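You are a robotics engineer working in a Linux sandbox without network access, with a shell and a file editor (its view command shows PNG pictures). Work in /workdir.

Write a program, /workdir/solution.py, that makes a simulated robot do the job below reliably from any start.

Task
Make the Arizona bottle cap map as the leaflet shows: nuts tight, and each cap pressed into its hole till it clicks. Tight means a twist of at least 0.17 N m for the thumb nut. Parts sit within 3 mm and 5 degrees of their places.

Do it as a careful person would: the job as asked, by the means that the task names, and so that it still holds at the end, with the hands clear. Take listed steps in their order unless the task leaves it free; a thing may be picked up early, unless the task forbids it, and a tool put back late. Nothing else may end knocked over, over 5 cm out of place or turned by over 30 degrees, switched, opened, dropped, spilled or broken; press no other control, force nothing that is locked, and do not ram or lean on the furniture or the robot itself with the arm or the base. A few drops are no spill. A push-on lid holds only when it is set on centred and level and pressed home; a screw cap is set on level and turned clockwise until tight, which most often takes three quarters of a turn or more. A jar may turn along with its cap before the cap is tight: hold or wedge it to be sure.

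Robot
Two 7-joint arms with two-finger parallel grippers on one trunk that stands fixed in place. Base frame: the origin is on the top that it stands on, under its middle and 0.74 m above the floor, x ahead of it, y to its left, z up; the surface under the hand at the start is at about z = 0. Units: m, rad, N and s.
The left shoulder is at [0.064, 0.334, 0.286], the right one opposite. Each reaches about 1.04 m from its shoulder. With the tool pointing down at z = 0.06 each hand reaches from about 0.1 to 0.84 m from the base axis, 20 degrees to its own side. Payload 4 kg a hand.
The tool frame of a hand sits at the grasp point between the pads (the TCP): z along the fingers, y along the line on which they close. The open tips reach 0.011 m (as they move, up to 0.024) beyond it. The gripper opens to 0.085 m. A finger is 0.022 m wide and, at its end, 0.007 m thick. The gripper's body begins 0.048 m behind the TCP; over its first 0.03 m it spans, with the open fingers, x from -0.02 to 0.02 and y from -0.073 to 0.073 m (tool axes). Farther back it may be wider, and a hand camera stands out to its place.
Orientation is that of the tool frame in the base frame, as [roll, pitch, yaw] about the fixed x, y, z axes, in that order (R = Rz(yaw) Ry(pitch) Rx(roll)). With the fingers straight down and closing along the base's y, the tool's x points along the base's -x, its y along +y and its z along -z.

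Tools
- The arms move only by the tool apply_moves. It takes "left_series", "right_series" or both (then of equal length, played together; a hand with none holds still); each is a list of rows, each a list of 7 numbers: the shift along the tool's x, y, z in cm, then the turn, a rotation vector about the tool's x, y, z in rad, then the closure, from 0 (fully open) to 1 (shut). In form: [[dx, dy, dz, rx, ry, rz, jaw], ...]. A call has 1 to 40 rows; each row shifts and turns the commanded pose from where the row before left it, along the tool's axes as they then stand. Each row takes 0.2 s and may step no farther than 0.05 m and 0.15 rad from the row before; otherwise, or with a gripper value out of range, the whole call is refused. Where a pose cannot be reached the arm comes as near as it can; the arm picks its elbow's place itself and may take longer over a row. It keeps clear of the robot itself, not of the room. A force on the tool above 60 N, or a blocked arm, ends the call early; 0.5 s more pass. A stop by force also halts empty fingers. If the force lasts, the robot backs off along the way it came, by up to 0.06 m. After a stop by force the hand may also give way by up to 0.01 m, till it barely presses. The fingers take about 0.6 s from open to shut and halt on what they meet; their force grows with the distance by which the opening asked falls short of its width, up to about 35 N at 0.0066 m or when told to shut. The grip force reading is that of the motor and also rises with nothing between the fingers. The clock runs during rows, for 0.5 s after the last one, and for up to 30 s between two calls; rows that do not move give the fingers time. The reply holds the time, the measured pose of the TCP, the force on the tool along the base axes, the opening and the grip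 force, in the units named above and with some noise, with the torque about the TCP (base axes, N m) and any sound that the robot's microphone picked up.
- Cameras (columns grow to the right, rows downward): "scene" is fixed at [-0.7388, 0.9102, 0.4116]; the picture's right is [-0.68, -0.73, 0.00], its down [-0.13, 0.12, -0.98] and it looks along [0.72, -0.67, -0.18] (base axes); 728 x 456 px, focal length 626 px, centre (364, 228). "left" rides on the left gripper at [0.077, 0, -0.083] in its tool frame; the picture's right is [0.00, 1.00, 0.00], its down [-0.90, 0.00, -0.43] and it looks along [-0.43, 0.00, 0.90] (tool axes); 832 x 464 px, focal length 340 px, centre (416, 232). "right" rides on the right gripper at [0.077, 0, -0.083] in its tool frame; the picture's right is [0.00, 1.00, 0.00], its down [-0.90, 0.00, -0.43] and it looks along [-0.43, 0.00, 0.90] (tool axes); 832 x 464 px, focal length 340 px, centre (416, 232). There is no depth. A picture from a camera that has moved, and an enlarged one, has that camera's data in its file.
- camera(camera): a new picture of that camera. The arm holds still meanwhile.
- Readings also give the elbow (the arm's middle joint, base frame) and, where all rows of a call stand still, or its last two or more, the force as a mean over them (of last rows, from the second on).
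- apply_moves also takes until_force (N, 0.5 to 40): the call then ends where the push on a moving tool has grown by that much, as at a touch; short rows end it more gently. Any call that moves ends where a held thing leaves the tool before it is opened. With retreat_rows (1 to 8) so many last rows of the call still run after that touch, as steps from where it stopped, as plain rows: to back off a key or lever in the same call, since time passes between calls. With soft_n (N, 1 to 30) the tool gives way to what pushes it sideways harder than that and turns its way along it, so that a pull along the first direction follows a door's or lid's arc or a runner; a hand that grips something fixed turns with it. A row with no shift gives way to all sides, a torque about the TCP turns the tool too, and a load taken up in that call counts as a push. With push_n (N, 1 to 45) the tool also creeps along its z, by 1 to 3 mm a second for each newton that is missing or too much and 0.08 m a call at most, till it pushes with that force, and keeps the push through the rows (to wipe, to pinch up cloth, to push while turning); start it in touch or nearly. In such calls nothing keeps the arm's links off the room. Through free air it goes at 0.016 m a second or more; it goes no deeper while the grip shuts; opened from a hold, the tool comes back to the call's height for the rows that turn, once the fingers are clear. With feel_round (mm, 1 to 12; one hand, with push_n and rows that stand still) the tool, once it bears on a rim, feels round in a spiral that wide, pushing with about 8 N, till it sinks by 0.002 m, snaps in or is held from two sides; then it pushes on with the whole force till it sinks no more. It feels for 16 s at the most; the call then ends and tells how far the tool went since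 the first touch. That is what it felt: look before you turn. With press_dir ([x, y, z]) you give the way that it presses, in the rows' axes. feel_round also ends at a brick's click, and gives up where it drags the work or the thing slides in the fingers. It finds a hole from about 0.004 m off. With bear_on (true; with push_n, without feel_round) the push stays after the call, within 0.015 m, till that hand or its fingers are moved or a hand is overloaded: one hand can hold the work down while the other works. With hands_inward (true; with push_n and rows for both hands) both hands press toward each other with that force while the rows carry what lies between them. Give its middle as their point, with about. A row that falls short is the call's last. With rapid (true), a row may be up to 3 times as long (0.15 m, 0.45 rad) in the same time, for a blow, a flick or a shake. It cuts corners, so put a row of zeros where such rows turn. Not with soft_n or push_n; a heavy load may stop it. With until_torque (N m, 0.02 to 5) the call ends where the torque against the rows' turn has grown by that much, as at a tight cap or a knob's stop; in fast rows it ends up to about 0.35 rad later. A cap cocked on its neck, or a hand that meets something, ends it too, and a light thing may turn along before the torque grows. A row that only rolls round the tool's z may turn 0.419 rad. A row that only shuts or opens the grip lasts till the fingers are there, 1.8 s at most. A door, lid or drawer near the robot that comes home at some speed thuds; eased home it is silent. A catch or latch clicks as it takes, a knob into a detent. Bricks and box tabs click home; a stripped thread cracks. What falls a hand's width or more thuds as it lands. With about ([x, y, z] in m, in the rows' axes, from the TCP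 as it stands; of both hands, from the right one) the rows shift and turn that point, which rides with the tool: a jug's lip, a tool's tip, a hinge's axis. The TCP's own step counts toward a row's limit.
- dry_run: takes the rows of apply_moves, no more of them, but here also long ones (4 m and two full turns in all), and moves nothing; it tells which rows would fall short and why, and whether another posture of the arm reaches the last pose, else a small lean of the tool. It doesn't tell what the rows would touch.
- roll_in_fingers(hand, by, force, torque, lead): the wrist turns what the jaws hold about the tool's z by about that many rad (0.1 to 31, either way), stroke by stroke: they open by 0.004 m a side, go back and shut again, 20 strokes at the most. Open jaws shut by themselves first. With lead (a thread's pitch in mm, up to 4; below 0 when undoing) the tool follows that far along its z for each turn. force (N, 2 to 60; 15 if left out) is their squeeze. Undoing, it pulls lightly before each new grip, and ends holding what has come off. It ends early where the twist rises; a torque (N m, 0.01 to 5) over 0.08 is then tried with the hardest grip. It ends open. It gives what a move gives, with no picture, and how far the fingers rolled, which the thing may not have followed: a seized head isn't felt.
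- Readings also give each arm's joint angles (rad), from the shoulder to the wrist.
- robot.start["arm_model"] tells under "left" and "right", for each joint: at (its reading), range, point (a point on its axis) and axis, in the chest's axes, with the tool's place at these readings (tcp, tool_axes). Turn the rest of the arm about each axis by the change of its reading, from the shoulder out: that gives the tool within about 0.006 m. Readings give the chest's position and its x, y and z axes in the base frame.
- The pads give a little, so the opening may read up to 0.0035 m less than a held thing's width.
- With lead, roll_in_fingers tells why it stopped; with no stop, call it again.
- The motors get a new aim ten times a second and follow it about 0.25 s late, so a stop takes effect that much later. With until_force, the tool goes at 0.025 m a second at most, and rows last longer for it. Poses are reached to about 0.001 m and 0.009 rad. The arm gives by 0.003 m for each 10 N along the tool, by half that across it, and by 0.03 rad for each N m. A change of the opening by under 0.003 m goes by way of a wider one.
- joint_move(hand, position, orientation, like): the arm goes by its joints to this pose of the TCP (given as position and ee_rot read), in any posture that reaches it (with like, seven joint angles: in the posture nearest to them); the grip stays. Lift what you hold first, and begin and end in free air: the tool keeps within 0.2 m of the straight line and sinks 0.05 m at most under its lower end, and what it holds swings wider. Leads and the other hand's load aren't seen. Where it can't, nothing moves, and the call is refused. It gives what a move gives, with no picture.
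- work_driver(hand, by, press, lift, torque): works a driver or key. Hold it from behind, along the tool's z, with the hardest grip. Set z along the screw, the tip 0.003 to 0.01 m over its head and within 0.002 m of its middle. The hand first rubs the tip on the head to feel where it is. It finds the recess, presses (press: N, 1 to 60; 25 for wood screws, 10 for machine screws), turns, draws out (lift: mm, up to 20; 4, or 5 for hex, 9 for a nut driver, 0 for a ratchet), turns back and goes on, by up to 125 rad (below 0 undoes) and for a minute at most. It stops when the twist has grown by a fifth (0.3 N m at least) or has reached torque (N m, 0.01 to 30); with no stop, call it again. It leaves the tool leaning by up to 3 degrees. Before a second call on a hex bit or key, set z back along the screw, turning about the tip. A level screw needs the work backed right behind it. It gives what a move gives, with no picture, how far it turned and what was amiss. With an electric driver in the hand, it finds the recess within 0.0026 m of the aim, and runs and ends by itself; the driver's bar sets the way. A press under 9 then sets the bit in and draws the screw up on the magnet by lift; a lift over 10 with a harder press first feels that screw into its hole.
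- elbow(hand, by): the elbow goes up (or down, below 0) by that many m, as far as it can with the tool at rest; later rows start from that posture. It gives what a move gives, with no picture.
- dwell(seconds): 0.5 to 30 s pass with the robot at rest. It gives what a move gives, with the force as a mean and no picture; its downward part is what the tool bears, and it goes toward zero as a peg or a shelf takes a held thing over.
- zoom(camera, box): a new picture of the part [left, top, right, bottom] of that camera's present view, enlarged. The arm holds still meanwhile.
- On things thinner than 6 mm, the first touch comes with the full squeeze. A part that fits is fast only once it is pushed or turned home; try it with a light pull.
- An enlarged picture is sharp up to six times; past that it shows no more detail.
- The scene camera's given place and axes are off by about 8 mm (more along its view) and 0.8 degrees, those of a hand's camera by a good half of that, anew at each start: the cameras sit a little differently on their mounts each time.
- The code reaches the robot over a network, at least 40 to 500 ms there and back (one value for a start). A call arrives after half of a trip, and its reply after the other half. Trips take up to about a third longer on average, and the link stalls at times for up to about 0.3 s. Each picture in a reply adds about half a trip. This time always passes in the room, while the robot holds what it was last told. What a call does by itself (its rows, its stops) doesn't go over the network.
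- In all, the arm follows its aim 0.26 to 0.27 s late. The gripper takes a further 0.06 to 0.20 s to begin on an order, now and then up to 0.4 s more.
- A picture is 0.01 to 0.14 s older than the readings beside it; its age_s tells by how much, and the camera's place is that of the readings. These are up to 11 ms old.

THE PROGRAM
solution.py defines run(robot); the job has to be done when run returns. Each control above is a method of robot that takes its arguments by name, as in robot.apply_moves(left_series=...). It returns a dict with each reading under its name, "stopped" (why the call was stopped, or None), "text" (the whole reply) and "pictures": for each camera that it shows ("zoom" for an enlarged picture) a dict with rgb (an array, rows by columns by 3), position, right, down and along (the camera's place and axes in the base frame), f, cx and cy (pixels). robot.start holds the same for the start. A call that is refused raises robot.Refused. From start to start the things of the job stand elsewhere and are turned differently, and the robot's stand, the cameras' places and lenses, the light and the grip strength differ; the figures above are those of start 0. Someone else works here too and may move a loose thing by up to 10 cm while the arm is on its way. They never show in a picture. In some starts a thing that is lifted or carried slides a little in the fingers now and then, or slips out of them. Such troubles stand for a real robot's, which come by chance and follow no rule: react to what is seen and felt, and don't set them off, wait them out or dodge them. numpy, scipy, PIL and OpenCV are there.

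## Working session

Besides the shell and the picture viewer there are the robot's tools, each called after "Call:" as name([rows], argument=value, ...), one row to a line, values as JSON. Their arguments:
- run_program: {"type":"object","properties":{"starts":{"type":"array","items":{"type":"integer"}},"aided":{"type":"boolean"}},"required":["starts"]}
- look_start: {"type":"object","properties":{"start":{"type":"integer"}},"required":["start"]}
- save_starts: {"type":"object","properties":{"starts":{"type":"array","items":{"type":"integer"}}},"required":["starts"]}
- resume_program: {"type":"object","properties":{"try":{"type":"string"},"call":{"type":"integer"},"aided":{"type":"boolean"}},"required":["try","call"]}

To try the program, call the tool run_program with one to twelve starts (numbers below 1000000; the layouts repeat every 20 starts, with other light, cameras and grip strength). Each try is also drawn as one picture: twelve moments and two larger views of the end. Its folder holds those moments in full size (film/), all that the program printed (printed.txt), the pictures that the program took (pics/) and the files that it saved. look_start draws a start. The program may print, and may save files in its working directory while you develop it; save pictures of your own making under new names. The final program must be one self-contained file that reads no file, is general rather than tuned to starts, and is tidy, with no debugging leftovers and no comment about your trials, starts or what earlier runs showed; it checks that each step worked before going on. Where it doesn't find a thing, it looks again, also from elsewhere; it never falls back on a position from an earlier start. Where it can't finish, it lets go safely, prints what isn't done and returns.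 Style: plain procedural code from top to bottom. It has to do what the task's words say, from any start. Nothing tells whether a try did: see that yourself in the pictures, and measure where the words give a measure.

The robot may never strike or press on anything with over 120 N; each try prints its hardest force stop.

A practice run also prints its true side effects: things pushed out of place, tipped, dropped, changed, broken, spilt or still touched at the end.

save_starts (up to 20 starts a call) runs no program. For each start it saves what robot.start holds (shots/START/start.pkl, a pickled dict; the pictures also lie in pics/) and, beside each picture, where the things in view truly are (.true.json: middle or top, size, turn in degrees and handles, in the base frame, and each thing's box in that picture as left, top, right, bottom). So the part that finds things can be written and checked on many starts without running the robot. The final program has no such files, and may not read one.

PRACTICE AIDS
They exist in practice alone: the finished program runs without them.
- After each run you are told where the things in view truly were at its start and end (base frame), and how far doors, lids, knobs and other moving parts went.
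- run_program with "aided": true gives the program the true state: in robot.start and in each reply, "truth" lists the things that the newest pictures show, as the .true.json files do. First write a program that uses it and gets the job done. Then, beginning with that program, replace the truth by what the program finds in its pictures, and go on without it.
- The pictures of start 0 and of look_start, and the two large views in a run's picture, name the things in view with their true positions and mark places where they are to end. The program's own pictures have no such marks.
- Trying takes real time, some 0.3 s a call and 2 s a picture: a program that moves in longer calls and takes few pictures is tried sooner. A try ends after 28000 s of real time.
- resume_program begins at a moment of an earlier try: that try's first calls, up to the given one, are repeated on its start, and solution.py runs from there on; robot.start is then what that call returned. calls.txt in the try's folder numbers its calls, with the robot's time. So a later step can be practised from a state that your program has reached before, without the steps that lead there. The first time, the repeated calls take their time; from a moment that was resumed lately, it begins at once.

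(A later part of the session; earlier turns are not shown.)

```bash
cd /workdir && cat src/a_head.py src/b_kin.py
```

```text
"""Assemble the Arizona bottle cap map: spacers, cutout, thumb nuts, then the caps."""
import cv2
import numpy as np
from scipy.optimize import least_squares
from scipy.spatial.transform import Rotation

HANDS = ("right", "left")
UP = np.array([0.0, 0.0, 1.0])

# The hand.
FULL_OPEN = 0.085
LENS = np.array([0.077, 0.0, -0.083])
LENS_TILT = 0.445
LENS_AXES = np.array([[0, 1, 0], [-np.cos(LENS_TILT), 0, -np.sin(LENS_TILT)], [-np.sin(LENS_TILT), 0, np.cos(LENS_TILT)]])
WRIST_LENGTH = 0.31
REST = {"right": np.array([0.0, -0.6, 0.0, 1.45, 0.0, 1.8, 1.57]),
        "left": np.array([-0.25, -0.6, 0.0, 1.45, 0.0, 1.8, 1.57])}
OVERVIEW = (("left", (0.33, 0.24, 0.43), 200), ("left", (0.40, 0.10, 0.45), -10), ("left", (0.22, -0.10, 0.43), -110),
            ("right", (0.43, -0.24, 0.43), 10), ("right", (0.34, -0.22, 0.43), 170))

# The kit. Places on the map are (east, north) from the middle of the cutout.
SIZE = {"spacer": (0.009, 0.012), "nut": (0.0125, 0.015), "cap": (0.0155, 0.0063)}
RING_RADIUS = 0.0093
PROFILES = {"spacer": ((3.8, -6), (8.5, -6), (9, -5.5), (9, 5.5), (8.5, 6), (3.8, 6)),
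            "nut": ((3.5, -7.5), (11.5, -7.5), (12.4, -6.5), (12.4, 6.5), (11.5, 7.5)),
            "stud": ((3, 0), (3, 26.1), (2.1, 27)),
            "cap": ((13, -3.1), (15.5, -3.1), (13.4, 2.3), (12.6, 3.1), (9.9, 3.1), (8.75, 3.1))}
PLAQUE_HALF = np.array([0.125, 0.140])
PLAQUE_TOP = 0.020
STUD_TOP = 0.047
TRAY_HALF = np.array([0.123, 0.150])
TRAY_TOP = 0.010
CAP_TOP_ON_PEG = 0.0243
CUTOUT_HALF = np.array([0.101, 0.120])
CUTOUT_THICKNESS = 0.006
CUTOUT_TOP_ON_REST = 0.044
MAP_TOP = PLAQUE_TOP + SIZE["spacer"][1] + CUTOUT_THICKNESS
STUDS = np.array([(-56.1, 101.0), (82.8, 101.0), (21.9, -96.0)]) / 1000
HOLES = np.array([(-13.05, 96.6), (39.8, 96.7), (-40.05, 55.8), (13.4, 55.85), (66.8, 55.85),
                  (-40.0, 8.95), (13.4, 9.0), (66.85, 9.05), (-40.1, -35.9), (13.35, -35.9),
                  (66.85, -35.9), (-24.1, -75.9), (69.0, -86.0)]) / 1000
HOLE_RIMS = ((0.0169, 0.0), (0.0134, -0.002))
MAP_ON_PLAQUE = np.array([-0.0015, 0.0056])
HOLE_COLOURS = ("yellow", "yellow", "red", "yellow", "red", "red", "white", "red",
                "blue", "blue", "blue", "blue", "blue")
OUTLINE = np.array([(-74.5, 120), (101, 120), (101, -120), (30.2, -120), (-101, -71), (-98.2, -61.2),
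                    (-91, -59.7), (-89.1, -52), (-97.1, -47), (-98.1, -33.2), (-91.1, -24), (-88.1, -4.1),
                    (-78.4, 5.1), (-86.9, 13.9), (-95.1, 30.5), (-94.2, 38.7), (-97, 56.9), (-98.9, 81.2),
                    (-86.9, 82.8), (-80.9, 78.4), (-74.5, 86)]) / 1000
LEAFLET_HALF = 0.213
LEAFLET_HEIGHT = 0.265
LEAFLET_LEAN = 0.155
LEAFLET_DEPTH = 0.195

# How the parts are handled.
HOVER = 0.06
SIDES = np.arange(24) * np.pi / 12
LEANS = np.radians([0, -8, 8, -15, 15, -22, 22, -30, 30, 40, 50, 60])
GRIP_DEPTH = {"spacer": 0.0035, "nut": 0.003, "cap": 0.0055}

world = {}


class Trouble(Exception):
    """A step that could not be done."""


# ---------------------------------------------------------------- geometry

def unit(v):
    return v / np.maximum(np.linalg.norm(v, axis=-1, keepdims=True), 1e-12)


def wrap(angle):
    return (angle + np.pi) % (2 * np.pi) - np.pi


def heading(angle):
    angle = np.asarray(angle, float)
    return np.stack([np.cos(angle), np.sin(angle), np.zeros_like(angle)], -1)


def turned(points, angle):
    c, s = np.cos(angle), np.sin(angle)
    return np.asarray(points) @ np.array([[c, s], [-s, c]])


def placed(pose, points, z=None):
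    """Points of a flat thing with pose (x, y, yaw), in the base frame."""
    flat = turned(points, pose[2]) + pose[:2]
    return flat if z is None else np.concatenate([flat, np.full(flat.shape[:-1] + (1,), z)], -1)


def tool_axes(side, lean=0.0):
    """Fingers down with the camera toward azimuth side, leaned about the closing line."""
    side, lean = np.broadcast_arrays(np.asarray(side, float), np.asarray(lean, float))
    out = heading(side)
    c, s = np.cos(lean)[..., None], np.sin(lean)[..., None]
    return np.stack([c * out + s * UP, heading(side - np.pi / 2), s * out - c * UP], -1)


def tip_reach(opening):
    """How far the finger tips stand beyond the TCP."""
    return float(np.interp(opening, [0, 0.017, 0.026, 0.034, 0.051, 0.068, 0.085],
                           [0.0241, 0.0243, 0.0239, 0.0232, 0.0208, 0.0168, 0.0108]))


# ---------------------------------------------------------------- arm model

def forward(hand, joints):
    """Joint points, joint axes, TCP and tool axes for an array of postures."""
    model = world["robot"].start["arm_model"][hand]
    joints = np.atleast_2d(joints)
    turn = np.tile(np.eye(3), (len(joints), 1, 1))
    shift = np.tile(np.array(world["robot"].start["chest position"], float), (len(joints), 1))
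    points, axes = [], []
    for i in range(7):
        point, axis = np.array(model["point"][i]), unit(np.array(model["axis"][i]))
        points.append(turn @ point + shift)
        axes.append(turn @ axis)
        step = Rotation.from_rotvec(np.outer(joints[:, i] - model["at"][i], axis)).as_matrix()
        turn = turn @ step
        shift = points[-1] - turn @ point
    tool = Rotation.from_matrix(np.array(model["tool_axes"]).T).as_matrix()
    return np.stack(points, 1), np.stack(axes, 1), turn @ np.array(model["tcp"]) + shift, turn @ tool


def postures(hand, tcp, tool, swing):
    """Elbow-up postures for tool poses, with the third joint at swing, and how well each suits the arm."""
    points, axes, _, _ = forward(hand, np.zeros(7))
    reach = tcp - WRIST_LENGTH * tool[:, :, 2] - points[0, 1]
    ahead = np.cross(axes[0, 1], UP)
    joints = np.tile([0.0, 0.5, 0.0, 1.7, 0.0, 0.9, 0.0], (len(tcp), 1))
    joints[:, 0] = np.sign(axes[0, 0, 2]) * wrap(np.arctan2(reach[:, 1], reach[:, 0]) - np.arctan2(ahead[1], ahead[0]))
    joints[:, 2] = swing
    _, axes, _, now = forward(hand, joints)
    roll = np.arctan2((tool[:, :, 0] * now[:, :, 1]).sum(1), (tool[:, :, 0] * now[:, :, 0]).sum(1))
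    joints[:, 6] = roll * np.sign((axes[:, 6] * now[:, :, 2]).sum(1))
    free = [0, 1, 3, 4, 5, 6]
    for _ in range(22):
        points, axes, at, now = forward(hand, joints)
        error = np.hstack([tcp - at, 0.25 * Rotation.from_matrix(tool @ now.transpose(0, 2, 1)).as_rotvec()])
        slope = np.concatenate([np.cross(axes, at[:, None] - points), 0.25 * axes], 2)[:, free]
        step = np.linalg.solve(slope @ slope.transpose(0, 2, 1) + 1e-4 * np.eye(6), slope @ error[..., None])[..., 0]
        joints[:, free] += step / np.maximum(1, np.abs(step).max(1, keepdims=True) / 0.4)
    joints = wrap(joints)
    limits = np.array(world["robot"].start["arm_model"][hand]["range"])
    spare = np.minimum(joints - limits[:, 0], limits[:, 1] - joints) - [0.1, 0.1, 0.1, 0.05, 0.15, 0.08, 0.15]
    good = (np.linalg.norm(error, axis=1) < 0.001) & (spare.min(1) > 0) & (joints[:, 3] > 0.35)
    awkward = (np.maximum(0, 0.25 - spare).sum(1) * 2 + 2 * np.maximum(0, 0.5 - np.abs(joints[:, 5]))
               + np.maximum(0, 0.8 - joints[:, 3]) + 0.4 * np.abs(joints[:, 2]) + 0.15 * np.abs(joints[:, 4]))
    return joints, np.where(good, awkward, np.inf)


def hand_balls(opening):
    """Balls (x, y, z, radius) in the tool frame that cover the hand above its finger pads."""
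    balls = [(0, 0, z, 0.040) for z in (-0.115, -0.15, -0.19, -0.23)]
    balls += [(0, 0, -0.07, 0.028), (-0.036, 0, -0.092, 0.024), (-0.036, 0, -0.112, 0.024),
              (0.082, 0, -0.100, 0.022), (0.05, 0, -0.118, 0.012)]
    balls += [(0.058, y, -0.152, 0.024) for y in (-0.028, 0, 0.028)]
    knuckle = tip_reach(opening) - 0.048
    for sign in (-1, 1):
        balls += [(0, sign * (opening / 2 + 0.014), knuckle, 0.019),
                  (0, sign * (0.034 + opening / 4), knuckle - 0.024, 0.020),
                  (0, sign * (0.046 + opening / 8), knuckle - 0.048, 0.020)]
    return np.array(balls, float)


def finger_balls(opening):
    """Balls in the tool frame that cover the two fingers."""
    tip = tip_reach(opening)
    rows = [(0.0035, 0.0035, 0.0036), (0.006, 0.013, 0.006), (0.007, 0.026, 0.008)]
    return np.array([(x * (0.011 - radius), sign * (opening / 2 + out), tip - back, radius)
                     for sign in (-1, 1) for out, back, radius in rows for x in (-1, 0, 1)])


def carried(balls, tcp, tool):
    """Centres of tool-frame balls for an array of tool poses."""
    return tcp[:, None] + balls[:, :3] @ tool.transpose(0, 2, 1)


def arm_balls(hand, joints):
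    """Centres and radii of balls over the links from the upper arm to the wrist, with the tool pose."""
    points, _, tcp, tool = forward(hand, joints)
    shoulder, elbow, wrist = points[:, 1], points[:, 3], points[:, 5]
    centres = [shoulder + t * (elbow - shoulder) for t in (0.2, 0.4, 0.6, 0.8, 1)]
    centres += [elbow + t * (wrist - elbow) for t in (0.25, 0.5, 0.75, 1)] + [wrist + 0.045 * tool[:, :, 2]]
    radii = [0.062, 0.056, 0.056, 0.062, 0.072, 0.06, 0.05, 0.05, 0.058, 0.05]
    return np.stack(centres, 1), np.array(radii), tcp, tool


# ---------------------------------------------------------------- clearance

def from_segment(points, a, b):
    a, b = np.array(a, float), np.array(b, float)
    t = np.clip((points - a) @ (b - a) / ((b - a) @ (b - a)), 0, 1)
    return np.linalg.norm(points - a - t[..., None] * (b - a), axis=-1)


def outside(*gaps):
    gaps = np.stack(np.broadcast_arrays(*gaps))
    return np.linalg.norm(np.maximum(gaps, 0), axis=0) + np.minimum(gaps.max(0), 0)


def from_block(points, pose, half, top):
    local = np.abs(turned(points[..., :2] - pose[:2], -pose[2])) - half
    return outside(local[..., 0], local[..., 1], points[..., 2] - top)


def from_post(points, at, radius, top):
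    return outside(np.linalg.norm(points[..., :2] - at[:2], axis=-1) - radius, points[..., 2] - top)


def from_room(points):
    """Distance from the walls with their shelf and sill, the leaflet and the robot's mast."""
    x, y, z = points[..., 0], points[..., 1], points[..., 2]
    back, side = world["back wall"] - x, y - world["side wall"]
    foot, half = world["leaflet"]
    local = turned(points[..., :2] - foot[:2], -foot[2])
    face = (z * LEAFLET_LEAN - local[..., 0] * LEAFLET_HEIGHT) / np.hypot(LEAFLET_LEAN, LEAFLET_HEIGHT)
    wedge = np.maximum.reduce([face, z - LEAFLET_HEIGHT, local[..., 0] - LEAFLET_DEPTH])
    return np.minimum.reduce([
        back, side, outside(back - 0.225, 0.79 - z), outside(side - 0.04, 0.58 - back, 0.49 - z, z - 0.54),
        outside(wedge, np.abs(local[..., 1]) - half),
        from_segment(points, (-0.012, 0, 0.1), (-0.19, 0, 0.8)) - 0.024,
        from_block(points, np.array([-0.025, 0, 0]), np.array([0.1, 0.035]), 0.125),
        from_post(points, np.zeros(2), 0.05, 0.08)])


def from_kit(points, but=None):
    """Distance from the table and what lies on it, leaving out one part."""
    gaps = [points[..., 2]]
    gaps += [from_block(points, *block) for block in world["blocks"].values()]
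    gaps += [from_post(points, *post) for posts in world["posts"].values() for post in posts]
    for part in world["loose"]:
        if part is not but:
            radius, height = SIZE[part["kind"]]
            lying = np.sqrt(max(0, 1 - part["axis"][2] ** 2))
            top = part["centre"][2] + radius * lying + height / 2 * abs(part["axis"][2])
            gaps.append(from_post(points, part["centre"], radius + 0.003 * lying, top))
    return np.minimum.reduce(gaps)


def clearance(hand, joints, opening, other_joints):
    """For each posture, the least gap between the arm, fingers aside, and everything else."""
    links, link_radii, tcp, tool = arm_balls(hand, joints)
    balls = hand_balls(opening)
    centres = np.concatenate([links, carried(balls, tcp, tool)], 1)
    radii = np.concatenate([link_radii, balls[:, 3]])
    gaps = from_room(centres)
    gaps[:, len(link_radii):] = np.minimum(gaps[:, len(link_radii):], from_kit(centres[:, len(link_radii):]) + 0.006)
    theirs, their_radii, their_tcp, their_tool = arm_balls(other_hand(hand), other_joints)
    their_hand = their_tcp[0] - np.outer([0.0, 0.08, 0.15, 0.22], their_tool[0, :, 2])
    for centre, radius in zip([*theirs[0], *their_hand], [*their_radii, 0.06, 0.1, 0.085, 0.045]):
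        gaps = np.minimum(gaps, np.linalg.norm(centres - centre, axis=-1) - radius - 0.01)
    for name in HANDS:
        base = world["bases"][name]
        column = np.minimum(from_post(centres, base, 0.05, 0.28),
                            np.linalg.norm(centres - [*base, 0.285], axis=-1) - 0.075)
        first = 7 if name == hand else 0
        gaps[:, first:] = np.minimum(gaps, column)[:, first:]
    return (gaps - radii).min(1)


def finger_clearance(tcp, tool, balls, but=None):
    centres = carried(balls, tcp, tool)
    return (np.minimum(from_room(centres), from_kit(centres, but)) - balls[:, 3]).min(1)
```

```bash
cd /workdir && cat src/c_move.py src/d_cam.py
```

```text
# ---------------------------------------------------------------- moving

def other_hand(hand):
    return HANDS[1 - HANDS.index(hand)]


def reading(hand, name):
    return world["reply"][hand + "_" + name]


def joints_of(hand):
    return np.array(reading(hand, "joint angles"), float)


def pose_of(hand):
    return np.array(reading(hand, "position")), Rotation.from_euler("xyz", reading(hand, "ee_rot")).as_matrix()


def call(control, **arguments):
    """Use a control that moves, and keep its readings."""
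    try:
        world["reply"] = getattr(world["robot"], control)(**arguments)
    except world["robot"].Refused as refusal:
        raise Trouble(f"{control} was refused: {refusal}") from None
    return world["reply"]


def play(hand, steps, **options):
    """Run rows of (shift in m, turn in rad), both in the tool's axes, at the present grip."""
    closure = float(np.clip(1 - world["asked opening"][hand] / FULL_OPEN, 0, 1))
    rows = [[*(100 * float(v) for v in step[:3]), *(float(v) for v in step[3:]), closure] for step in steps]
    return call("apply_moves", **{hand + "_series": rows}, **options)


def set_jaws(hand, opening):
    world["asked opening"][hand] = opening
    return play(hand, np.zeros((1, 6)))


def slide(hand, tcp, tool=None, step=0.03, **options):
    """Move the tool along a straight line."""
    at, axes = pose_of(hand)
    turn = np.zeros(3) if tool is None else Rotation.from_matrix(axes.T @ tool).as_rotvec()
    count = int(np.clip(np.ceil(max(np.linalg.norm(tcp - at) / step, np.linalg.norm(turn) / 0.12)), 1, 40))
    steps = []
    for _ in range(count):
        steps.append([*(axes.T @ (tcp - at) / count), *(turn / count)])
        axes = axes @ Rotation.from_rotvec(turn / count).as_matrix()
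    return play(hand, steps, **options)


def settle(hand, tcp, tool):
    """Slide to a pose, and correct what the arm leaves over."""
    for _ in range(4):
        if slide(hand, tcp, tool)["stopped"]:
            raise Trouble(f"the {hand} hand met something")
        at, axes = pose_of(hand)
        if np.linalg.norm(at - tcp) < 0.0004 and Rotation.from_matrix(axes.T @ tool).magnitude() < 0.005:
            return


def way_is_free(hand, start, goal, load, margin):
    """Whether the joints can go straight from one posture to the other."""
    t = np.linspace(0, 1, 8 + int(16 * np.abs(goal - start).max()))[:, None]
    joints = start + t * (goal - start)
    _, _, tcp, tool = forward(hand, joints)
    opening = reading(hand, "gripper_width")
    gaps = np.minimum(clearance(hand, joints, opening, joints_of(other_hand(hand))),
                      finger_clearance(tcp, tool, np.vstack([finger_balls(opening), *load])))
    wanted = np.interp(t[:, 0], [0, 0.3, 0.7, 1], [min(gaps[0], margin), margin, margin, min(gaps[-1], margin)]) - 0.004
    stray = from_segment(tcp, tcp[0], tcp[-1] + 1e-6).max()
    return (gaps >= wanted).all() and stray < 0.17 and tcp[:, 2].min() > min(tcp[0, 2], tcp[-1, 2]) - 0.035


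def detours(hand, start, goal, spread):
    """Free postures around the straight way between two others, the nearest first."""
    random = np.random.default_rng(0)
    vias = start + np.clip(random.uniform(-0.3, 1.3, (300, 1)), 0, 1) * (goal - start)
    change = spread * random.uniform([-0.7, -0.7, -0.2, -0.7, 0, 0, 0], [0.7, 0.15, 0.2, 0.5, 0, 0, 0], (300, 7))
    change[:, 5] = -change[:, 1] - change[:, 3]
    vias += change * random.uniform(0.1, 1, (300, 1))
    vias[::2, 6] = random.choice([start[6], goal[6]], 150)
    limits = np.array(world["robot"].start["arm_model"][hand]["range"])
    vias = vias[((vias > limits[:, 0] + 0.05) & (vias < limits[:, 1] - 0.05)).all(1) & (vias[:, 3] > 0.35)]
    vias = vias[clearance(hand, vias, reading(hand, "gripper_width"), joints_of(other_hand(hand))) > 0.02]
    return vias[np.argsort(np.linalg.norm(vias - start, axis=1) + np.linalg.norm(vias - goal, axis=1))]


def route(hand, goal, load):
    """Postures that lead to the goal, by way of one or two others where the straight way is not free."""
    start = joints_of(hand)
    for margin, spread in ((0.018, 1), (0.009, 1.4)):
        if way_is_free(hand, start, goal, load, margin):
            return [goal]
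        firsts, lasts = [], []
        for via in detours(hand, start, goal, spread):
            first, last = way_is_free(hand, start, via, load, margin), way_is_free(hand, via, goal, load, margin)
            if first and last:
                return [via, goal]
            firsts += [via] * int(first)
            lasts += [via] * int(last)
        for first in firsts[::max(1, len(firsts) // 15)]:
            for last in lasts[::max(1, len(lasts) // 15)]:
                if way_is_free(hand, first, last, load, margin):
                    return [first, last, goal]
    raise Trouble(f"no free way for the {hand} arm")


def travel(hand, goal, load=()):
    """Go to a posture by the joints, clear of everything known."""
    for posture in route(hand, goal, load):
        _, _, tcp, tool = forward(hand, posture)
        reply = call("joint_move", hand=hand, position=tcp[0].tolist(), like=posture.tolist(),
                     orientation=Rotation.from_matrix(tool[0]).as_euler("xyz").tolist())
        if reply["stopped"] or np.linalg.norm(pose_of(hand)[0] - tcp[0]) > 0.02:
            raise Trouble(f"the {hand} arm was stopped on its way: {reply['stopped']}")


def at_rest(hand):
    return np.abs(joints_of(hand) - REST[hand])[:6].max() < 0.1


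def make_room(hand):
    """Take the other arm out of the way of this one."""
    other = other_hand(hand)
    if not at_rest(other):
        travel(other, np.append(REST[other][:6], joints_of(other)[6]))


# ---------------------------------------------------------------- cameras

def mounted(picture, mount):
    """The camera of a picture, corrected by how it truly sits on its mount."""
    given = Rotation.from_matrix(np.array([picture["right"], picture["down"], picture["along"]]).T).as_matrix()
    return {"at": np.array(picture["position"]) + given @ mount[:3],
            "axes": given @ Rotation.from_rotvec(mount[3:]).as_matrix(),
            "f": picture["f"], "centre": np.array([picture["cx"], picture["cy"]])}


def tool_of(picture):
    """The pose of the tool when its camera took a picture."""
    tool = np.array([picture["right"], picture["down"], picture["along"]]).T @ LENS_AXES
    return np.array(picture["position"]) - tool @ LENS, tool


def as_view(hand, picture, opening):
    view = mounted(picture, world["mount"][hand])
    view.update(hand=hand, picture=picture, opening=opening, rgb=picture["rgb"].astype(np.float32))
    return view


def project(view, points):
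    local = (np.asarray(points) - view["at"]) @ view["axes"]
    return local[..., :2] / np.maximum(local[..., 2:], 1e-3) * view["f"] + view["centre"]


def on_level(view, pixels, z):
    """Where the rays through pixels meet the level plane at z."""
    flat = (np.asarray(pixels, float) - view["centre"]) / view["f"]
    rays = np.concatenate([flat, np.ones_like(flat[..., :1])], -1) @ view["axes"].T
    return view["at"] + rays * (z - view["at"][2]) / rays[..., 2:]


def snap(hand, target=None, width=0.06):
    """A picture of the hand's camera; with a target, enlarged to show that width around it."""
    if target is None:
        picture = world["robot"].camera(camera=hand)["pictures"][hand]
    else:
        tcp, tool = pose_of(hand)
        whole = world["robot"].start["pictures"][hand]
        right, down, along = LENS_AXES @ tool.T
        view = mounted(dict(whole, position=tcp + tool @ LENS, right=right, down=down, along=along), world["mount"][hand])
        size = np.array(whole["rgb"].shape[1::-1], float)
        half = size / 2 * np.clip(width * view["f"] / ((target - view["at"]) @ view["axes"][:, 2]) / size[1], 0.17, 1)
        middle = np.clip(project(view, target), half, size - half)
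        box = [*(middle - half).tolist(), *(middle + half).tolist()]
        picture = world["robot"].zoom(camera=hand, box=box)["pictures"]["zoom"]
    return as_view(hand, picture, reading(hand, "gripper_width"))


def look_from(hand, lens, sides, leans=(LENS_TILT,)):
    """Take the camera to a place, with the first side and lean that the arm can take there."""
    side, lean = (v.ravel() for v in np.meshgrid(sides, leans))
    tools = tool_axes(side, lean)
    joints, awkward = postures(hand, np.asarray(lens) - tools @ LENS, tools, 0.0)
    fits = np.isfinite(awkward) & (clearance(hand, joints, reading(hand, "gripper_width"), REST[other_hand(hand)]) > 0.015)
    if not fits.any():
        raise Trouble(f"the {hand} camera cannot get to {np.round(lens, 2)}")
    travel(hand, joints[fits.argmax()])


def hidden(lens, points):
    """Whether the room or the robot's stand lies between a lens and points."""
    blocked = False
    for t in np.linspace(0, 0.85, 12) ** 1.5:
        way = points + t * (lens - points)
        gaps = [from_room(way)] + [from_post(way, base, 0.05, 0.36) for base in world["bases"].values()]
        blocked = blocked | (np.minimum.reduce(gaps) < 0.004)
    return blocked


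def plan_look(hand, target, distance, sides=SIDES, leans=(0.0, 0.22, LENS_TILT, 0.8)):
    """The cheapest posture in which the camera faces a target, and its cost."""
    side, lean, scale = (v.ravel() for v in np.meshgrid(sides, leans, (1, 1.3)))
    tool = tool_axes(side, lean)
    lens = target - (distance * scale)[:, None] * (tool @ LENS_AXES[2])
    tcp, opening = lens - tool @ LENS, reading(hand, "gripper_width")
    joints, cost = postures(hand, tcp, tool, 0.0)
    gaps = np.minimum(clearance(hand, joints, opening, REST[other_hand(hand)]), finger_clearance(tcp, tool, finger_balls(opening)))
    cost += 0.15 * np.abs(joints - joints_of(hand)).max(1) + 2 * (scale - 1) + 30 * np.maximum(0, 0.03 - gaps)
    cost[(gaps < 0.012) | hidden(lens, target + 0.01 * UP)] = np.inf
    return joints[cost.argmin()], cost.min()


def look_at(target, distance, hands=HANDS, **choices):
    """Bring a camera to face a target, and tell whose it is."""
    plans = {hand: plan_look(hand, target, distance, **choices) for hand in hands}
    hand = min(hands, key=lambda name: plans[name][1] + 0.5 * (not at_rest(other_hand(name))))
    if np.isinf(plans[hand][1]):
        raise Trouble(f"no camera can be brought to look at {np.round(target, 2)}")
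    make_room(hand)
    travel(hand, plans[hand][0])
    return hand
```

```bash
cd /workdir && cat src/e_edges.py src/e_fit.py src/f_calib.py src/g_room.py
```

```text
# ---------------------------------------------------------------- edges in pictures

def sample(view, points, image=None):
    pixels = (project(view, points) - 0.5).astype(np.float32)
    return cv2.remap(view["rgb"] if image is None else image, pixels[..., 0], pixels[..., 1], cv2.INTER_LINEAR)


def unblocked(view):
    """A mask of the pixels that the camera's own hand does not cover."""
    if "free" not in view:
        free = np.ones(view["rgb"].shape[:2], np.float32)
        tcp, tool = tool_of(view["picture"])
        tip, half = tip_reach(view["opening"]), view["opening"] / 2
        for sign in (-1, 1):
            pad = [(x, sign * (half + y), tip + z) for x in (-0.012, 0.012)
                   for y, z in ((-0.0007, 0.001), (0.008, 0.001), (0.016, -0.007), (-0.0007, -0.04), (0.02, -0.04))]
            links = [(x, sign * y, z) for x in (-0.02, 0.02)
                     for y, z in ((half, tip - 0.038), (half + 0.03, tip - 0.034), (0.075, -0.05), (0.0, -0.05))]
            for corners in (pad, links):
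                outline = project(view, tcp + np.array(corners) @ tool.T).clip(-9000, 9000).astype(np.int32)
                cv2.fillConvexPoly(free, cv2.convexHull(outline), 0)
        view["free"] = cv2.erode(free, np.ones((5, 5)), borderValue=0)
    return view["free"]


def in_sight(view, points):
    shape = np.shape(points)[:-1]
    return sample(view, np.reshape(points, (-1, shape[-1] if shape else 1, 3)), unblocked(view)).reshape(shape) > 0.99


def level_grid(low, high, cell, z):
    """Points of a level plane, with x along the rows and y along the columns."""
    x, y = np.meshgrid(*map(np.arange, low, high, np.broadcast_to(cell, 2)), indexing="ij")
    return np.stack([x, y, np.full_like(x, z)], -1)


def edge_field(image, blur, faint):
    """Edge directions as doubled angles; of length 1 where the contrast is well above faint."""
    image = cv2.GaussianBlur(np.log(image + 15), (0, 0), blur)
    slope = (np.gradient(image, axis=0) + 1j * np.gradient(image, axis=1)) * blur
    return ((slope ** 2).sum(-1) / ((np.abs(slope) ** 2).sum(-1) + faint ** 2)).astype(np.complex64)


def match(field, cells, normals):
    """How well an outline lies on edges, for each cell as its origin."""
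    size = int(np.abs(cells).max()) + 2
    kernel = np.zeros((2 * size + 1, 2 * size + 1), np.complex64)
    rows, columns = np.round(cells + size).astype(int).T
    np.add.at(kernel, (rows, columns), (normals[:, 0] + 1j * normals[:, 1]) ** 2 / len(cells))
    return sum(cv2.filter2D(np.ascontiguousarray(part(field)), -1, np.ascontiguousarray(part(kernel)),
                            borderType=cv2.BORDER_CONSTANT) for part in (np.real, np.imag))


def peaks(score, apart, least):
    """Rows and columns of the local maxima, the best first."""
    found = np.argwhere((score >= cv2.dilate(score, np.ones((2 * apart + 1,) * 2))) & (score > least))
    return found[np.argsort(-score[tuple(found.T)])]


def circle(centre, radius, count):
    """Points and normals of a flat circle."""
    normals = heading(np.arange(count) * 2 * np.pi / count)[:, :2]
    return centre + radius * normals, normals


def polygon(corners, spacing):
    """Points and normals along a flat, closed outline."""
    points, normals = [], []
    for a, b in zip(corners, np.roll(corners, -1, 0)):
        count = max(1, int(np.linalg.norm(b - a) / spacing))
        points.append(a + np.outer((np.arange(count) + 0.5) / count, b - a))
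        normals.append(np.tile(turned(unit(b - a), np.pi / 2), (count, 1)))
    return np.vstack(points), np.vstack(normals)


def rectangle(half):
    return np.array([(-1, -1), (1, -1), (1, 1), (-1, 1)]) * half


def level_field(views, grid, blur, faint=0.02):
    """The edges on a level plane, as a mean over the views that see each point."""
    total, count = 0, 0
    for view in views:
        free = cv2.erode(sample(view, grid, unblocked(view)), np.ones((5, 5)))
        total = total + edge_field(sample(view, grid), blur, faint) * free
        count = count + free
    return total / np.maximum(count, 1)


def search_outline(views, outline, z, low, high, yaws, cell=0.003):
    """The pose and the score at which a flat outline best lies on the edges within an area."""
    points, normals = outline
    grid = level_grid(low, high, cell, z)
    field = level_field(views, grid, 1.0)
    best = (None, -1.0)
    for yaw in yaws:
        score = match(field, turned(points, yaw) / cell, turned(normals, yaw))
        if score.max() > best[1]:
            best = (np.array([*grid.reshape(-1, 3)[score.argmax(), :2], yaw]), score.max())
    return best


# ---------------------------------------------------------------- fitting outlines

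def blurred(view, sigma):
    """The picture in log colours, blurred by about sigma pixels."""
    level = int(np.clip(round(2 * np.log2(sigma)), -1, 6))
    if level not in view:
        view[level] = cv2.GaussianBlur(np.log(view["rgb"] + 15), (0, 0), 2 ** (level / 2))
    return view[level]


def edges_near(view, points, tangents, reach):
    """For outline points: their normals across the line of sight, the way to the edge nearby, and its clearness."""
    rays = points - view["at"]
    pixel = np.median(rays @ view["axes"][:, 2]) / view["f"]
    step = max(reach / 6, 0.6 * pixel)
    normals = unit(np.cross(tangents, rays))
    beside = unit(np.cross(rays, normals))
    ticks = np.arange(-8, 9)
    line = points[:, None] + step * ticks[:, None] * normals[:, None]
    image = blurred(view, 0.8 * step / pixel)
    left, middle, right = (sample(view, line + side * step * beside[:, None], image) for side in (-1, 0, 1))
    across = np.linalg.norm(np.gradient(left + middle + right, axis=1), axis=-1) / 3
    clear = across ** 2 / (across ** 2 + 2 * ((right - left) ** 2).sum(-1) + 0.012 ** 2)
    crest = (across[:, 1:-1] > across[:, :-2]) & (across[:, 1:-1] >= across[:, 2:])
    merit = crest * (clear * across ** 0.3 * np.exp(-(ticks / 6) ** 2))[:, 1:-1]
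    rows, best = np.arange(len(points)), merit.argmax(1) + 1
    before, here, after = (across[rows, best + i] for i in (-1, 0, 1))
    ways = step * (ticks[best] + np.clip((after - before) / (4 * here - 2 * after - 2 * before + 1e-9), -0.5, 0.5))
    return normals, ways, clear[rows, best] * crest.any(1), step


def fit_outline(views, outline, centre, turn, slack, reaches):
    """Move a thing till its outline lies on edges. slack is how freely it shifts and turns; gives the pose and a score."""
    moved, score = np.zeros(6), 0.0
    for reach in np.repeat(reaches, 2):
        slopes, ways, clears, steps = [], [], [], []
        for view in views:
            points, tangents = outline((view["at"] - centre) @ turn)
            points, tangents = centre + points @ turn.T, tangents @ turn.T
            seen = in_sight(view, points)
            if seen.sum() > 8:
                normals, way, clear, step = edges_near(view, points[seen], tangents[seen], reach)
                slopes.append(np.hstack([normals, np.cross(points[seen] - centre, normals)]) * slack / step)
                ways.append(way / step)
                clears.append(clear)
        if not ways:
            return centre, turn, 0.0
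        slopes, ways, clears = np.vstack(slopes), np.concatenate(ways), np.concatenate(clears)
        change = np.zeros(6)
        for spread in (5, 3, 2, 1.5):
            weights = clears / (1 + ((ways - slopes @ change) / spread) ** 2) ** 2 / 8
            change = np.linalg.solve((slopes.T * weights) @ slopes + np.eye(6), (slopes.T * weights) @ ways - moved)
        moved += change
        centre, turn = centre + (change * slack)[:3], Rotation.from_rotvec((change * slack)[3:]).as_matrix() @ turn
        score = (clears * np.exp(-((ways - slopes @ change) / 2) ** 2)).sum() / (len(ways) + 6)
    return centre, turn, score


def round_outline(eye, profile, count=48):
    """Points and tangents of what an eye sees of a round thing with a profile of (radius, z) in mm."""
    radius, z = np.array([(0, profile[0][1]), *profile, (0, profile[-1][1])]).T / 1000
    out = heading(np.arange(count) * 2 * np.pi / count)
    circles = radius[:, None, None] * out + z[:, None, None] * UP
    normals = np.diff(z)[:, None, None] * out - np.diff(radius)[:, None, None] * UP
    facing = ((eye - circles[1:]) * normals).sum(-1) > 0
    on_end = np.isin(z[1:-1], z[[0, -1]])[:, None] & (abs(eye[2]) > 0.2 * np.linalg.norm(eye))
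    drawn = (facing[1:] != facing[:-1]) | (facing[1:] & on_end)
    points, tangents = [circles[1:-1][drawn]], [np.cross(UP, circles[1:-1][drawn])]
    i = np.diff(z).argmax()
    widening, length, aside = radius[i + 1] - radius[i], z[i + 1] - z[i], max(np.hypot(*eye[:2]), 1e-9)
    cosine = (radius[i] + (eye[2] - z[i]) * widening / length) / aside
    if abs(cosine) < 0.9:
        along = np.linspace(0, 1, int(count * length / (6 * radius[i]) * aside / np.linalg.norm(eye)) + 2)[1:-1, None]
        for out in heading(np.arctan2(eye[1], eye[0]) + np.array([-1, 1]) * np.arccos(cosine)):
            rise = widening * out + length * UP
            points.append(radius[i] * out + z[i] * UP + along * rise)
            tangents.append(np.tile(rise, (len(along), 1)))
    return np.vstack(points), np.vstack(tangents)


def part_outline(kind):
    return lambda eye: round_outline(eye, PROFILES[kind])


def with_axis(axis):
    """A turn that takes z to an axis."""
    return Rotation.align_vectors([axis], [UP])[0].as_matrix()


# ---------------------------------------------------------------- calibration

def ring_centre(view, whiteness, centre):
    """The middle of the ring printed on a level cap, or None where no clean ring shows."""
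    _, normals = circle(0, 1, 40)
    offsets = np.linspace(-0.0024, 0.0024, 25)
    basis = np.column_stack([normals, np.ones(len(normals))])
    for _ in range(3):
        flat = centre[:2] + normals[:, None] * (RING_RADIUS + offsets)[:, None]
        across = sample(view, np.dstack([flat, np.full(flat.shape[:2], centre[2])]), whiteness)
        across = across - np.linspace(across[:, 0], across[:, -1], len(offsets)).T
        across *= np.sign(across.sum())
        weight = np.maximum(across - 0.3 * across.max(1, keepdims=True), 1e-9)
        found = weight @ offsets / weight.sum(1)
        change = np.linalg.lstsq(basis, found, rcond=None)[0]
        centre = centre + [change[0], change[1], 0]
    clean = np.std(found - basis @ change) < 0.0003 and abs(change[2]) < 0.0009
    return centre if clean and in_sight(view, centre + 0.011 * heading(SIDES)).all() else None


def rings_in(view):
    """The rings of the caps that stand on their pegs."""
    cell = 0.0008
    grid = level_grid((0.05, -0.6), (0.65, 0.15), cell, CAP_TOP_ON_PEG)
    whiteness = view["rgb"].min(-1)
    off = np.linalg.norm(np.mgrid[-14:15, -14:15], axis=0) * cell - RING_RADIUS
    kernel = (1 - (off / 0.001) ** 2) * np.exp(-(off / 0.001) ** 2 / 2)
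    flat = sample(view, grid, whiteness)
    inside = (np.abs(off) < 0.0022).astype(np.float32)
    kernel = ((kernel - np.average(kernel, weights=inside)) * inside).astype(np.float32)
    mean, square = (cv2.filter2D(image, -1, inside / inside.sum()) for image in (flat, flat ** 2))
    score = cv2.filter2D(flat, -1, kernel) / np.sqrt((np.abs(square - mean ** 2) + 4) * inside.sum() * (kernel ** 2).sum())
    found = [ring_centre(view, whiteness, grid[tuple(at)]) for at in peaks(np.abs(score), 18, 0.35)[:25]]
    return np.array([centre for centre in found if centre is not None]).reshape(-1, 3)


def fit_mount(hand, views):
    """Find how the camera sits on the hand, from the same rings seen from several sides."""
    for _ in range(2):
        places, seen = [], []
        for view in views:
            view.update(mounted(view["picture"], world["mount"][hand]))
            for centre in rings_in(view):
                known = [i for i, place in enumerate(places) if np.linalg.norm(place - centre) < 0.03]
                seen.append((view["picture"], known[0] if known else len(places), project(view, centre)))
                places += [] if known else [centre]

        def misses(x):
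            cameras = {id(view["picture"]): mounted(view["picture"], x[:6]) for view in views}
            rings = np.column_stack([x[6:].reshape(-1, 2), np.full(len(places), CAP_TOP_ON_PEG)])
            return np.concatenate([project(cameras[id(picture)], rings[i]) - pixel for picture, i, pixel in seen]
                                  + [x[:6] / [0.03, 0.03, 0.03, 0.06, 0.06, 0.06]])

        if len(seen) - len(places) < 8:
            return False
        fit = least_squares(misses, [*world["mount"][hand], *np.array(places)[:, :2].ravel()],
                            loss="soft_l1", f_scale=0.2, x_scale=0.001)
        world["mount"][hand] = fit.x[:6]
    for view in views:
        view.update(mounted(view["picture"], fit.x[:6]))
        view.pop("free", None)
    return np.median(np.abs(fit.fun)) < 0.3


# ---------------------------------------------------------------- the room

def step_score(views, lines, across, weights):
    """For each line of points, how plainly a weighted sum of the log colours rises across it."""
    total, count = 0, 0
    for view in views:
        near, far = (np.log(sample(view, lines + sign * across) + 15) @ weights for sign in (-1, 1))
        seen = in_sight(view, lines - across) & in_sight(view, lines + across)
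        total, count = total + (np.tanh(far - near) * seen).sum(1), count + seen.sum(1)
    return total / (count + 0.3 * lines.shape[1])


def find_leaflet(views):
    """The middle and the turn of the leaflet's foot, where its white paper begins."""
    paper = np.array([0, 0, 2.0])
    feet = level_grid((0.33, -0.2), (0.7, 0.35), (0.003, 0.025), 0).reshape(-1, 1, 3)
    along = np.linspace(-0.17, 0.17, 24)[:, None]
    yaws = np.radians(np.arange(-20, 21))
    score = np.array([step_score(views, feet + along * heading(yaw + np.pi / 2), 0.004 * heading(yaw), paper) for yaw in yaws])
    if score.max() < 0.3:
        raise Trouble("the leaflet is not in sight")
    turn, place = np.unravel_index(score.argmax(), score.shape)
    ahead, left = heading(yaws[turn]), heading(yaws[turn] + np.pi / 2)
    feet = feet[place] + np.arange(-0.2, 0.2, 0.002)[:, None, None] * left
    slope = np.linspace(0, 0.35, 24)[:, None] * (LEAFLET_LEAN * ahead + LEAFLET_HEIGHT * UP)
    score = sum(step_score(views, feet + sign * LEAFLET_HALF * left + slope, -sign * 0.004 * left, paper) for sign in (-1, 1))
    return np.array([*feet[score.argmax(), 0, :2], yaws[turn]])


def find_wall(views, lines, outward):
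    """Of several lines, the one where the red of the table top most plainly ends."""
    score = step_score(views, lines, 0.006 * outward, np.array([-8.0, 8.0, 0]))
    if score.max() < 0.2:
        raise Trouble("the edge of the table is not in sight")
    return lines[score.argmax(), 0] - 0.005 * outward


def find_room(views):
    foot = find_leaflet(views)
    side = find_wall(views, level_grid((0.1, -0.8), (0.6, -0.42), (0.015, 0.003), 0).transpose(1, 0, 2), heading(-np.pi / 2))[1]
    back = find_wall(views, level_grid((0.58, side + 0.03), (0.9, foot[1] - LEAFLET_HALF - 0.1), (0.003, 0.005), 0), heading(0))[0]
    world.update({"leaflet": (foot, LEAFLET_HALF + 0.002), "side wall": side, "back wall": back})
```

```bash
cd /workdir && cat src/h_parts.py src/i_boards.py src/k_plan.py src/y_begin.py dev.py mk.sh lg.sh sh.py
```

```text
# ---------------------------------------------------------------- loose parts

def support(points):
    """The height of what lies under points."""
    height = np.zeros(np.shape(points)[:-1])
    for pose, half, top in world["blocks"].values():
        inside = (np.abs(turned(points[..., :2] - pose[:2], -pose[2])) < half).all(-1)
        height = np.where(inside, np.maximum(height, top), height)
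    return height


def odd_spots(views, low, high, cell=0.002):
    """A grid over the surfaces, and how much the colour at each point stands out from its surroundings."""
    grid = level_grid(low, high, cell, 0)
    grid[..., 2] = cv2.GaussianBlur(support(grid), (0, 0), 3) + 0.009
    total, count = 0, 0
    for view in views:
        logs = np.log(sample(view, grid) + 15)
        tones = np.dstack([logs[..., 1] - logs[..., 0], 0.6 * (logs[..., 1] - logs[..., 2]), 0.25 * logs[..., 1] - 1.1])
        usual = cv2.medianBlur(np.clip(128 + 160 * tones, 0, 255).astype(np.uint8), 25)
        odd = np.minimum(np.linalg.norm(tones - (usual - 127.5) / 160, axis=-1), 0.25)
        seen = cv2.resize(np.float32(~hidden(view["at"], grid[::4, ::4])), odd.shape[::-1]) * sample(view, grid, unblocked(view))
        seen = cv2.erode(seen, np.ones((7, 7)))
        total = total + seen * cv2.GaussianBlur(cv2.morphologyEx(cv2.GaussianBlur(odd, (0, 0), 1), cv2.MORPH_OPEN, np.ones((5, 5))), (0, 0), 2)
        count = count + seen
    return grid, total / np.maximum(count, 1)


def half_height(kind, axis):
    """How far a part reaches below its centre."""
    radius, z = np.array(PROFILES[kind]).T / 1000
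    return (radius * np.hypot(*axis[:2]) - z * axis[2]).max()


def resting_axes(kind):
    """The ways in which a part can lie: upright, upside down, propped on an edge or on its side."""
    tilts = {"spacer": ((0.55, 6), (1.57, 16)), "nut": ((0.55, 6), (1.57, 16), (2.6, 6)), "cap": ((0.4, 6), (2.75, 6))}
    leaning = [np.cos(tilt) * UP + np.sin(tilt) * out for tilt, count in tilts[kind]
               for out in heading(np.arange(count) * 2 * np.pi / count)]
    return [UP, *([-UP] * (kind != "spacer")), *leaning]


def best_place(view, field, scale, kind, axis, near, spread):
    """Where, within spread of a point, the outline of a part best lies on the edges of a picture."""
    turn = with_axis(axis)
    points, tangents = part_outline(kind)((view["at"] - near) @ turn)
    points, origin = near + points @ turn.T, project(view, near)
    along = unit(project(view, points + 0.0005 * unit(tangents) @ turn.T) - project(view, points))
    score = match(field, (project(view, points) - origin)[:, ::-1] * scale, along * [1, -1])
    pixels = (np.dstack(np.mgrid[:score.shape[0], :score.shape[1]][::-1]) + 0.5) / scale
    score[np.linalg.norm(on_level(view, pixels, near[2]) - near, axis=-1) > spread] = -1
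    return pixels.reshape(-1, 2)[score.argmax()], score.max()


def fit_part(views, kind, centre, axis):
    """Fit a part that rests on something, and rate the fit."""
    level = abs(axis[2]) > 0.99
    slack = np.array([0.01, 0.01, *([1e-5, 1e-4, 1e-4, 1e-4] if level else [0.0003, 0.1, 0.1, 0.1])])
    centre, turn, score = fit_outline(views, part_outline(kind), centre, with_axis(axis), slack, (0.003, 0.0015, 0.0008))
    return {"kind": kind, "centre": centre, "axis": axis if level else turn[:, 2], "score": score - (0 if level else 0.08)}


def find_part(view, kind, near, spread):
    """The best fit of a kind of part within spread of a point in a picture."""
    scale = min(1, (near - view["at"]) @ view["axes"][:, 2] / view["f"] / 0.0006)
    image, free = (cv2.resize(v, None, fx=scale, fy=scale, interpolation=cv2.INTER_AREA) for v in (view["rgb"], unblocked(view)))
    field = edge_field(image, 1.0, 0.03) * cv2.erode(free, np.ones((3, 3)))
    guesses = [(axis, *best_place(view, field, scale, kind, axis, near, spread)) for axis in resting_axes(kind)]
    guesses = guesses[:1] + sorted(guesses[1:], key=lambda guess: -guess[2])[:4]
    fits = []
    for axis, pixel, _ in guesses:
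        around = on_level(view, pixel, near[2]) + 0.008 * np.vstack([heading(SIDES), 0 * UP])
        for floor in np.unique(support(around)):
            fits.append(fit_part([view], kind, on_level(view, pixel, floor + half_height(kind, axis)), axis))
    return max(fits, key=lambda fit: fit["score"])


# ---------------------------------------------------------------- the tray, the plaque and the cutout

def joined(outlines):
    return tuple(np.vstack(pieces) for pieces in zip(*outlines))


def raised(outline, z):
    """Points and tangents in space of a flat outline."""
    points, normals = outline
    return np.column_stack([points, np.full(len(points), z)]), np.column_stack([turned(normals, np.pi / 2), np.zeros(len(points))])


def stud_outline(eye, at):
    points, tangents = round_outline(eye - at, PROFILES["stud"], 20)
    return points + at, tangents


def plaque_outline(eye):
    studs = [stud_outline(eye, np.append(stud + MAP_ON_PLAQUE, 0)) for stud in STUDS]
    return joined([raised(polygon(rectangle(PLAQUE_HALF), 0.005), 0), *studs])


def cutout_outline(_):
    rims = [raised(circle(hole, radius, 24), z) for hole in HOLES for radius, z in HOLE_RIMS]
    return joined([raised(polygon(OUTLINE, 0.005), 0), *rims])


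def fit_board(views, outline, pose, z, reaches=(0.006, 0.003, 0.0015, 0.0008)):
    """The pose (x, y, yaw) of a level board whose top is at z, and the score of the fit."""
    centre, turn, score = fit_outline(views, outline, np.append(pose[:2], z), Rotation.from_rotvec(pose[2] * UP).as_matrix(),
                                      np.array([0.01, 0.01, 1e-6, 1e-6, 1e-6, 0.1]), reaches)
    return np.array([*centre[:2], np.arctan2(turn[1, 0], turn[0, 0])]), score


# ---------------------------------------------------------------- planning grips

def rate(hand, tcp, tool, opening, closed, but=None, hover=HOVER):
    """The cost of working at each tool pose, coming down from above, and the posture to come from."""
    cost = np.full(len(tcp), np.inf)
    above = np.zeros((len(tcp), 7))
    balls = np.vstack([finger_balls(width) for width in (opening, (opening + closed) / 2, closed)])
    fingers = np.minimum(finger_clearance(tcp, tool, balls, but), finger_clearance(tcp + hover * UP, tool, balls, but))
    for swing in (0.0, 0.5, -0.5):
        tried = np.flatnonzero((fingers > 0.0005) & (cost > 0.8))
        if not len(tried):
            break
        total, gaps = 0, np.inf
        for height in (0, hover):
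            joints, awkward = postures(hand, tcp[tried] + height * UP, tool[tried], swing)
            gaps = np.minimum(gaps, clearance(hand, joints, opening, REST[other_hand(hand)]))
            total = total + awkward / 2
        total = np.where(gaps > 0.004, total + 50 * np.maximum(0, 0.025 - gaps), np.inf)
        better = total < cost[tried]
        cost[tried[better]], above[tried[better]] = total[better], joints[better]
    return cost + 400 * np.maximum(0, 0.002 - fingers), above


def cheapest(hand, tcp, tool, opening, closed, extra=0.0, but=None, hover=HOVER):
    """The best of several tool poses for one hand."""
    cost, above = rate(hand, tcp, tool, opening, closed, but, hover)
    cost = cost + extra + 0.06 * np.abs(above - joints_of(hand)).max(1)
    i = cost.argmin()
    return {"cost": cost[i], "hand": hand, "tcp": tcp[i], "tool": tool[i], "above": above[i],
            "opening": opening, "index": i}


def grips(part, leans):
    """Tool poses that take a part across its round side, with their leans."""
    radius, height = SIZE[part["kind"]]
    axis = part["axis"]
    sides = SIDES if abs(axis[2]) > 0.97 else np.arctan2(axis[1], axis[0]) + np.array([0, np.pi])
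    side, lean = (v.ravel() for v in np.meshgrid(sides, leans))
    tool = tool_axes(side, lean)
    inset = np.interp(np.abs(lean), [0, 0.17, 0.45, 0.8, 1.05], [0.011, 0.010, 0.005, 0, -0.004])
    corner = part["centre"] - GRIP_DEPTH[part["kind"]] * UP - (np.sign(lean) * inset)[:, None] * heading(side)
    tips = corner + 0.011 * np.sign(lean)[:, None] * tool[:, :, 0]
    return tips - tip_reach(2 * radius) * tool[:, :, 2], tool, lean


def plan_grip(hand, part, leans=(0.0,)):
    width = 2 * SIZE[part["kind"]][0]
    tcp, tool, lean = grips(part, leans)
    return cheapest(hand, tcp, tool, width + 0.012, width, 0.8 * np.abs(lean), part)


def plan_put(hand, kind, centre):
    """How to hold a part from straight above at a place."""
    width = 2 * SIZE[kind][0]
    tcp, tool, _ = grips({"kind": kind, "centre": centre, "axis": UP}, (0.0,))
    return cheapest(hand, tcp, tool, width + 0.008, width)


def begin(robot):
    """Start with cautious guesses for the room, until it has been seen."""
    world.clear()
    world.update({"robot": robot, "reply": robot.start, "asked opening": dict.fromkeys(HANDS, FULL_OPEN),
                  "mount": {hand: np.zeros(6) for hand in HANDS}, "blocks": {}, "posts": {}, "loose": [],
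                  "back wall": 0.635, "side wall": -0.47, "leaflet": (np.array([0.40, 0.05, 0.0]), 0.35)})
    world["bases"] = {hand: np.array(robot.start["arm_model"][hand]["point"][0][:2]) for hand in HANDS}


def rise():
    """Draw both hands up and back, clear of the work."""
    for hand in HANDS:
        x, y, z = pose_of(hand)[0]
        slide(hand, np.array([min(x, 0.42), max(y, -0.38), max(z, 0.35)]))


import pickle,builtins
LOG=open('log.txt','w')
def log(*a): builtins.print(*a,file=LOG,flush=True)
def keep(name,view):
    pickle.dump({k:v for k,v in view.items() if k in('hand','picture','opening')},open(name+'.pkl','wb'))
    return view
def show(h,tag=''):
    r=world['reply']
    log(tag,h,'t',r['clock'],'p',r[h+'_position'],'F',r[h+'_contact_force'],'w',r[h+'_gripper_width'],'g',r[h+'_grasp_force'],'j',np.round(r[h+'_joint angles'],2).tolist(),'stop',r['stopped'])
    for l in r['text'].split('\n'):
        if not l.startswith(('left_','right_','chest','clock','left joints','right joints','stopped in')): log('   >>',l)
#!/bin/bash
cd /workdir; cat src/[a-y]_*.py "${@:-src/z_main.py}" > solution.py; python3 -m py_compile solution.py
#!/bin/bash
d=${1:-$(ls -d /workdir/runs/* | tail -1)}; echo $d; cut -c1-${W:-220} $d/log.txt | sed 's/ j \[.*\] stop/ stop/' | sed "s/stopped in row/row/; s/the force on the tool changed by as much.*/FORCE/; s/plywood state //; s/bottle //g; s/ stop None//"; tail -1 $d/calls.txt
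import sys
from data import *
d=sys.argv[1]; d=sorted(glob.glob('/workdir/runs/*'))[-1] if d=='.' else d
cols=int(sys.argv[2]);f=float(sys.argv[3]);ims=[]
for n in sys.argv[4:]:
  for fn in sorted(glob.glob(f'{d}/{n}.pkl')):
    im=cv2.resize(pickle.load(open(fn,'rb'))['picture']['rgb'],None,fx=f,fy=f,interpolation=cv2.INTER_AREA); cv2.putText(im,fn.split('/')[-1][:-4],(3,12),0,0.45,(0,255,0),1); ims.append(im)
save('a.png',grid(ims,cols))
```

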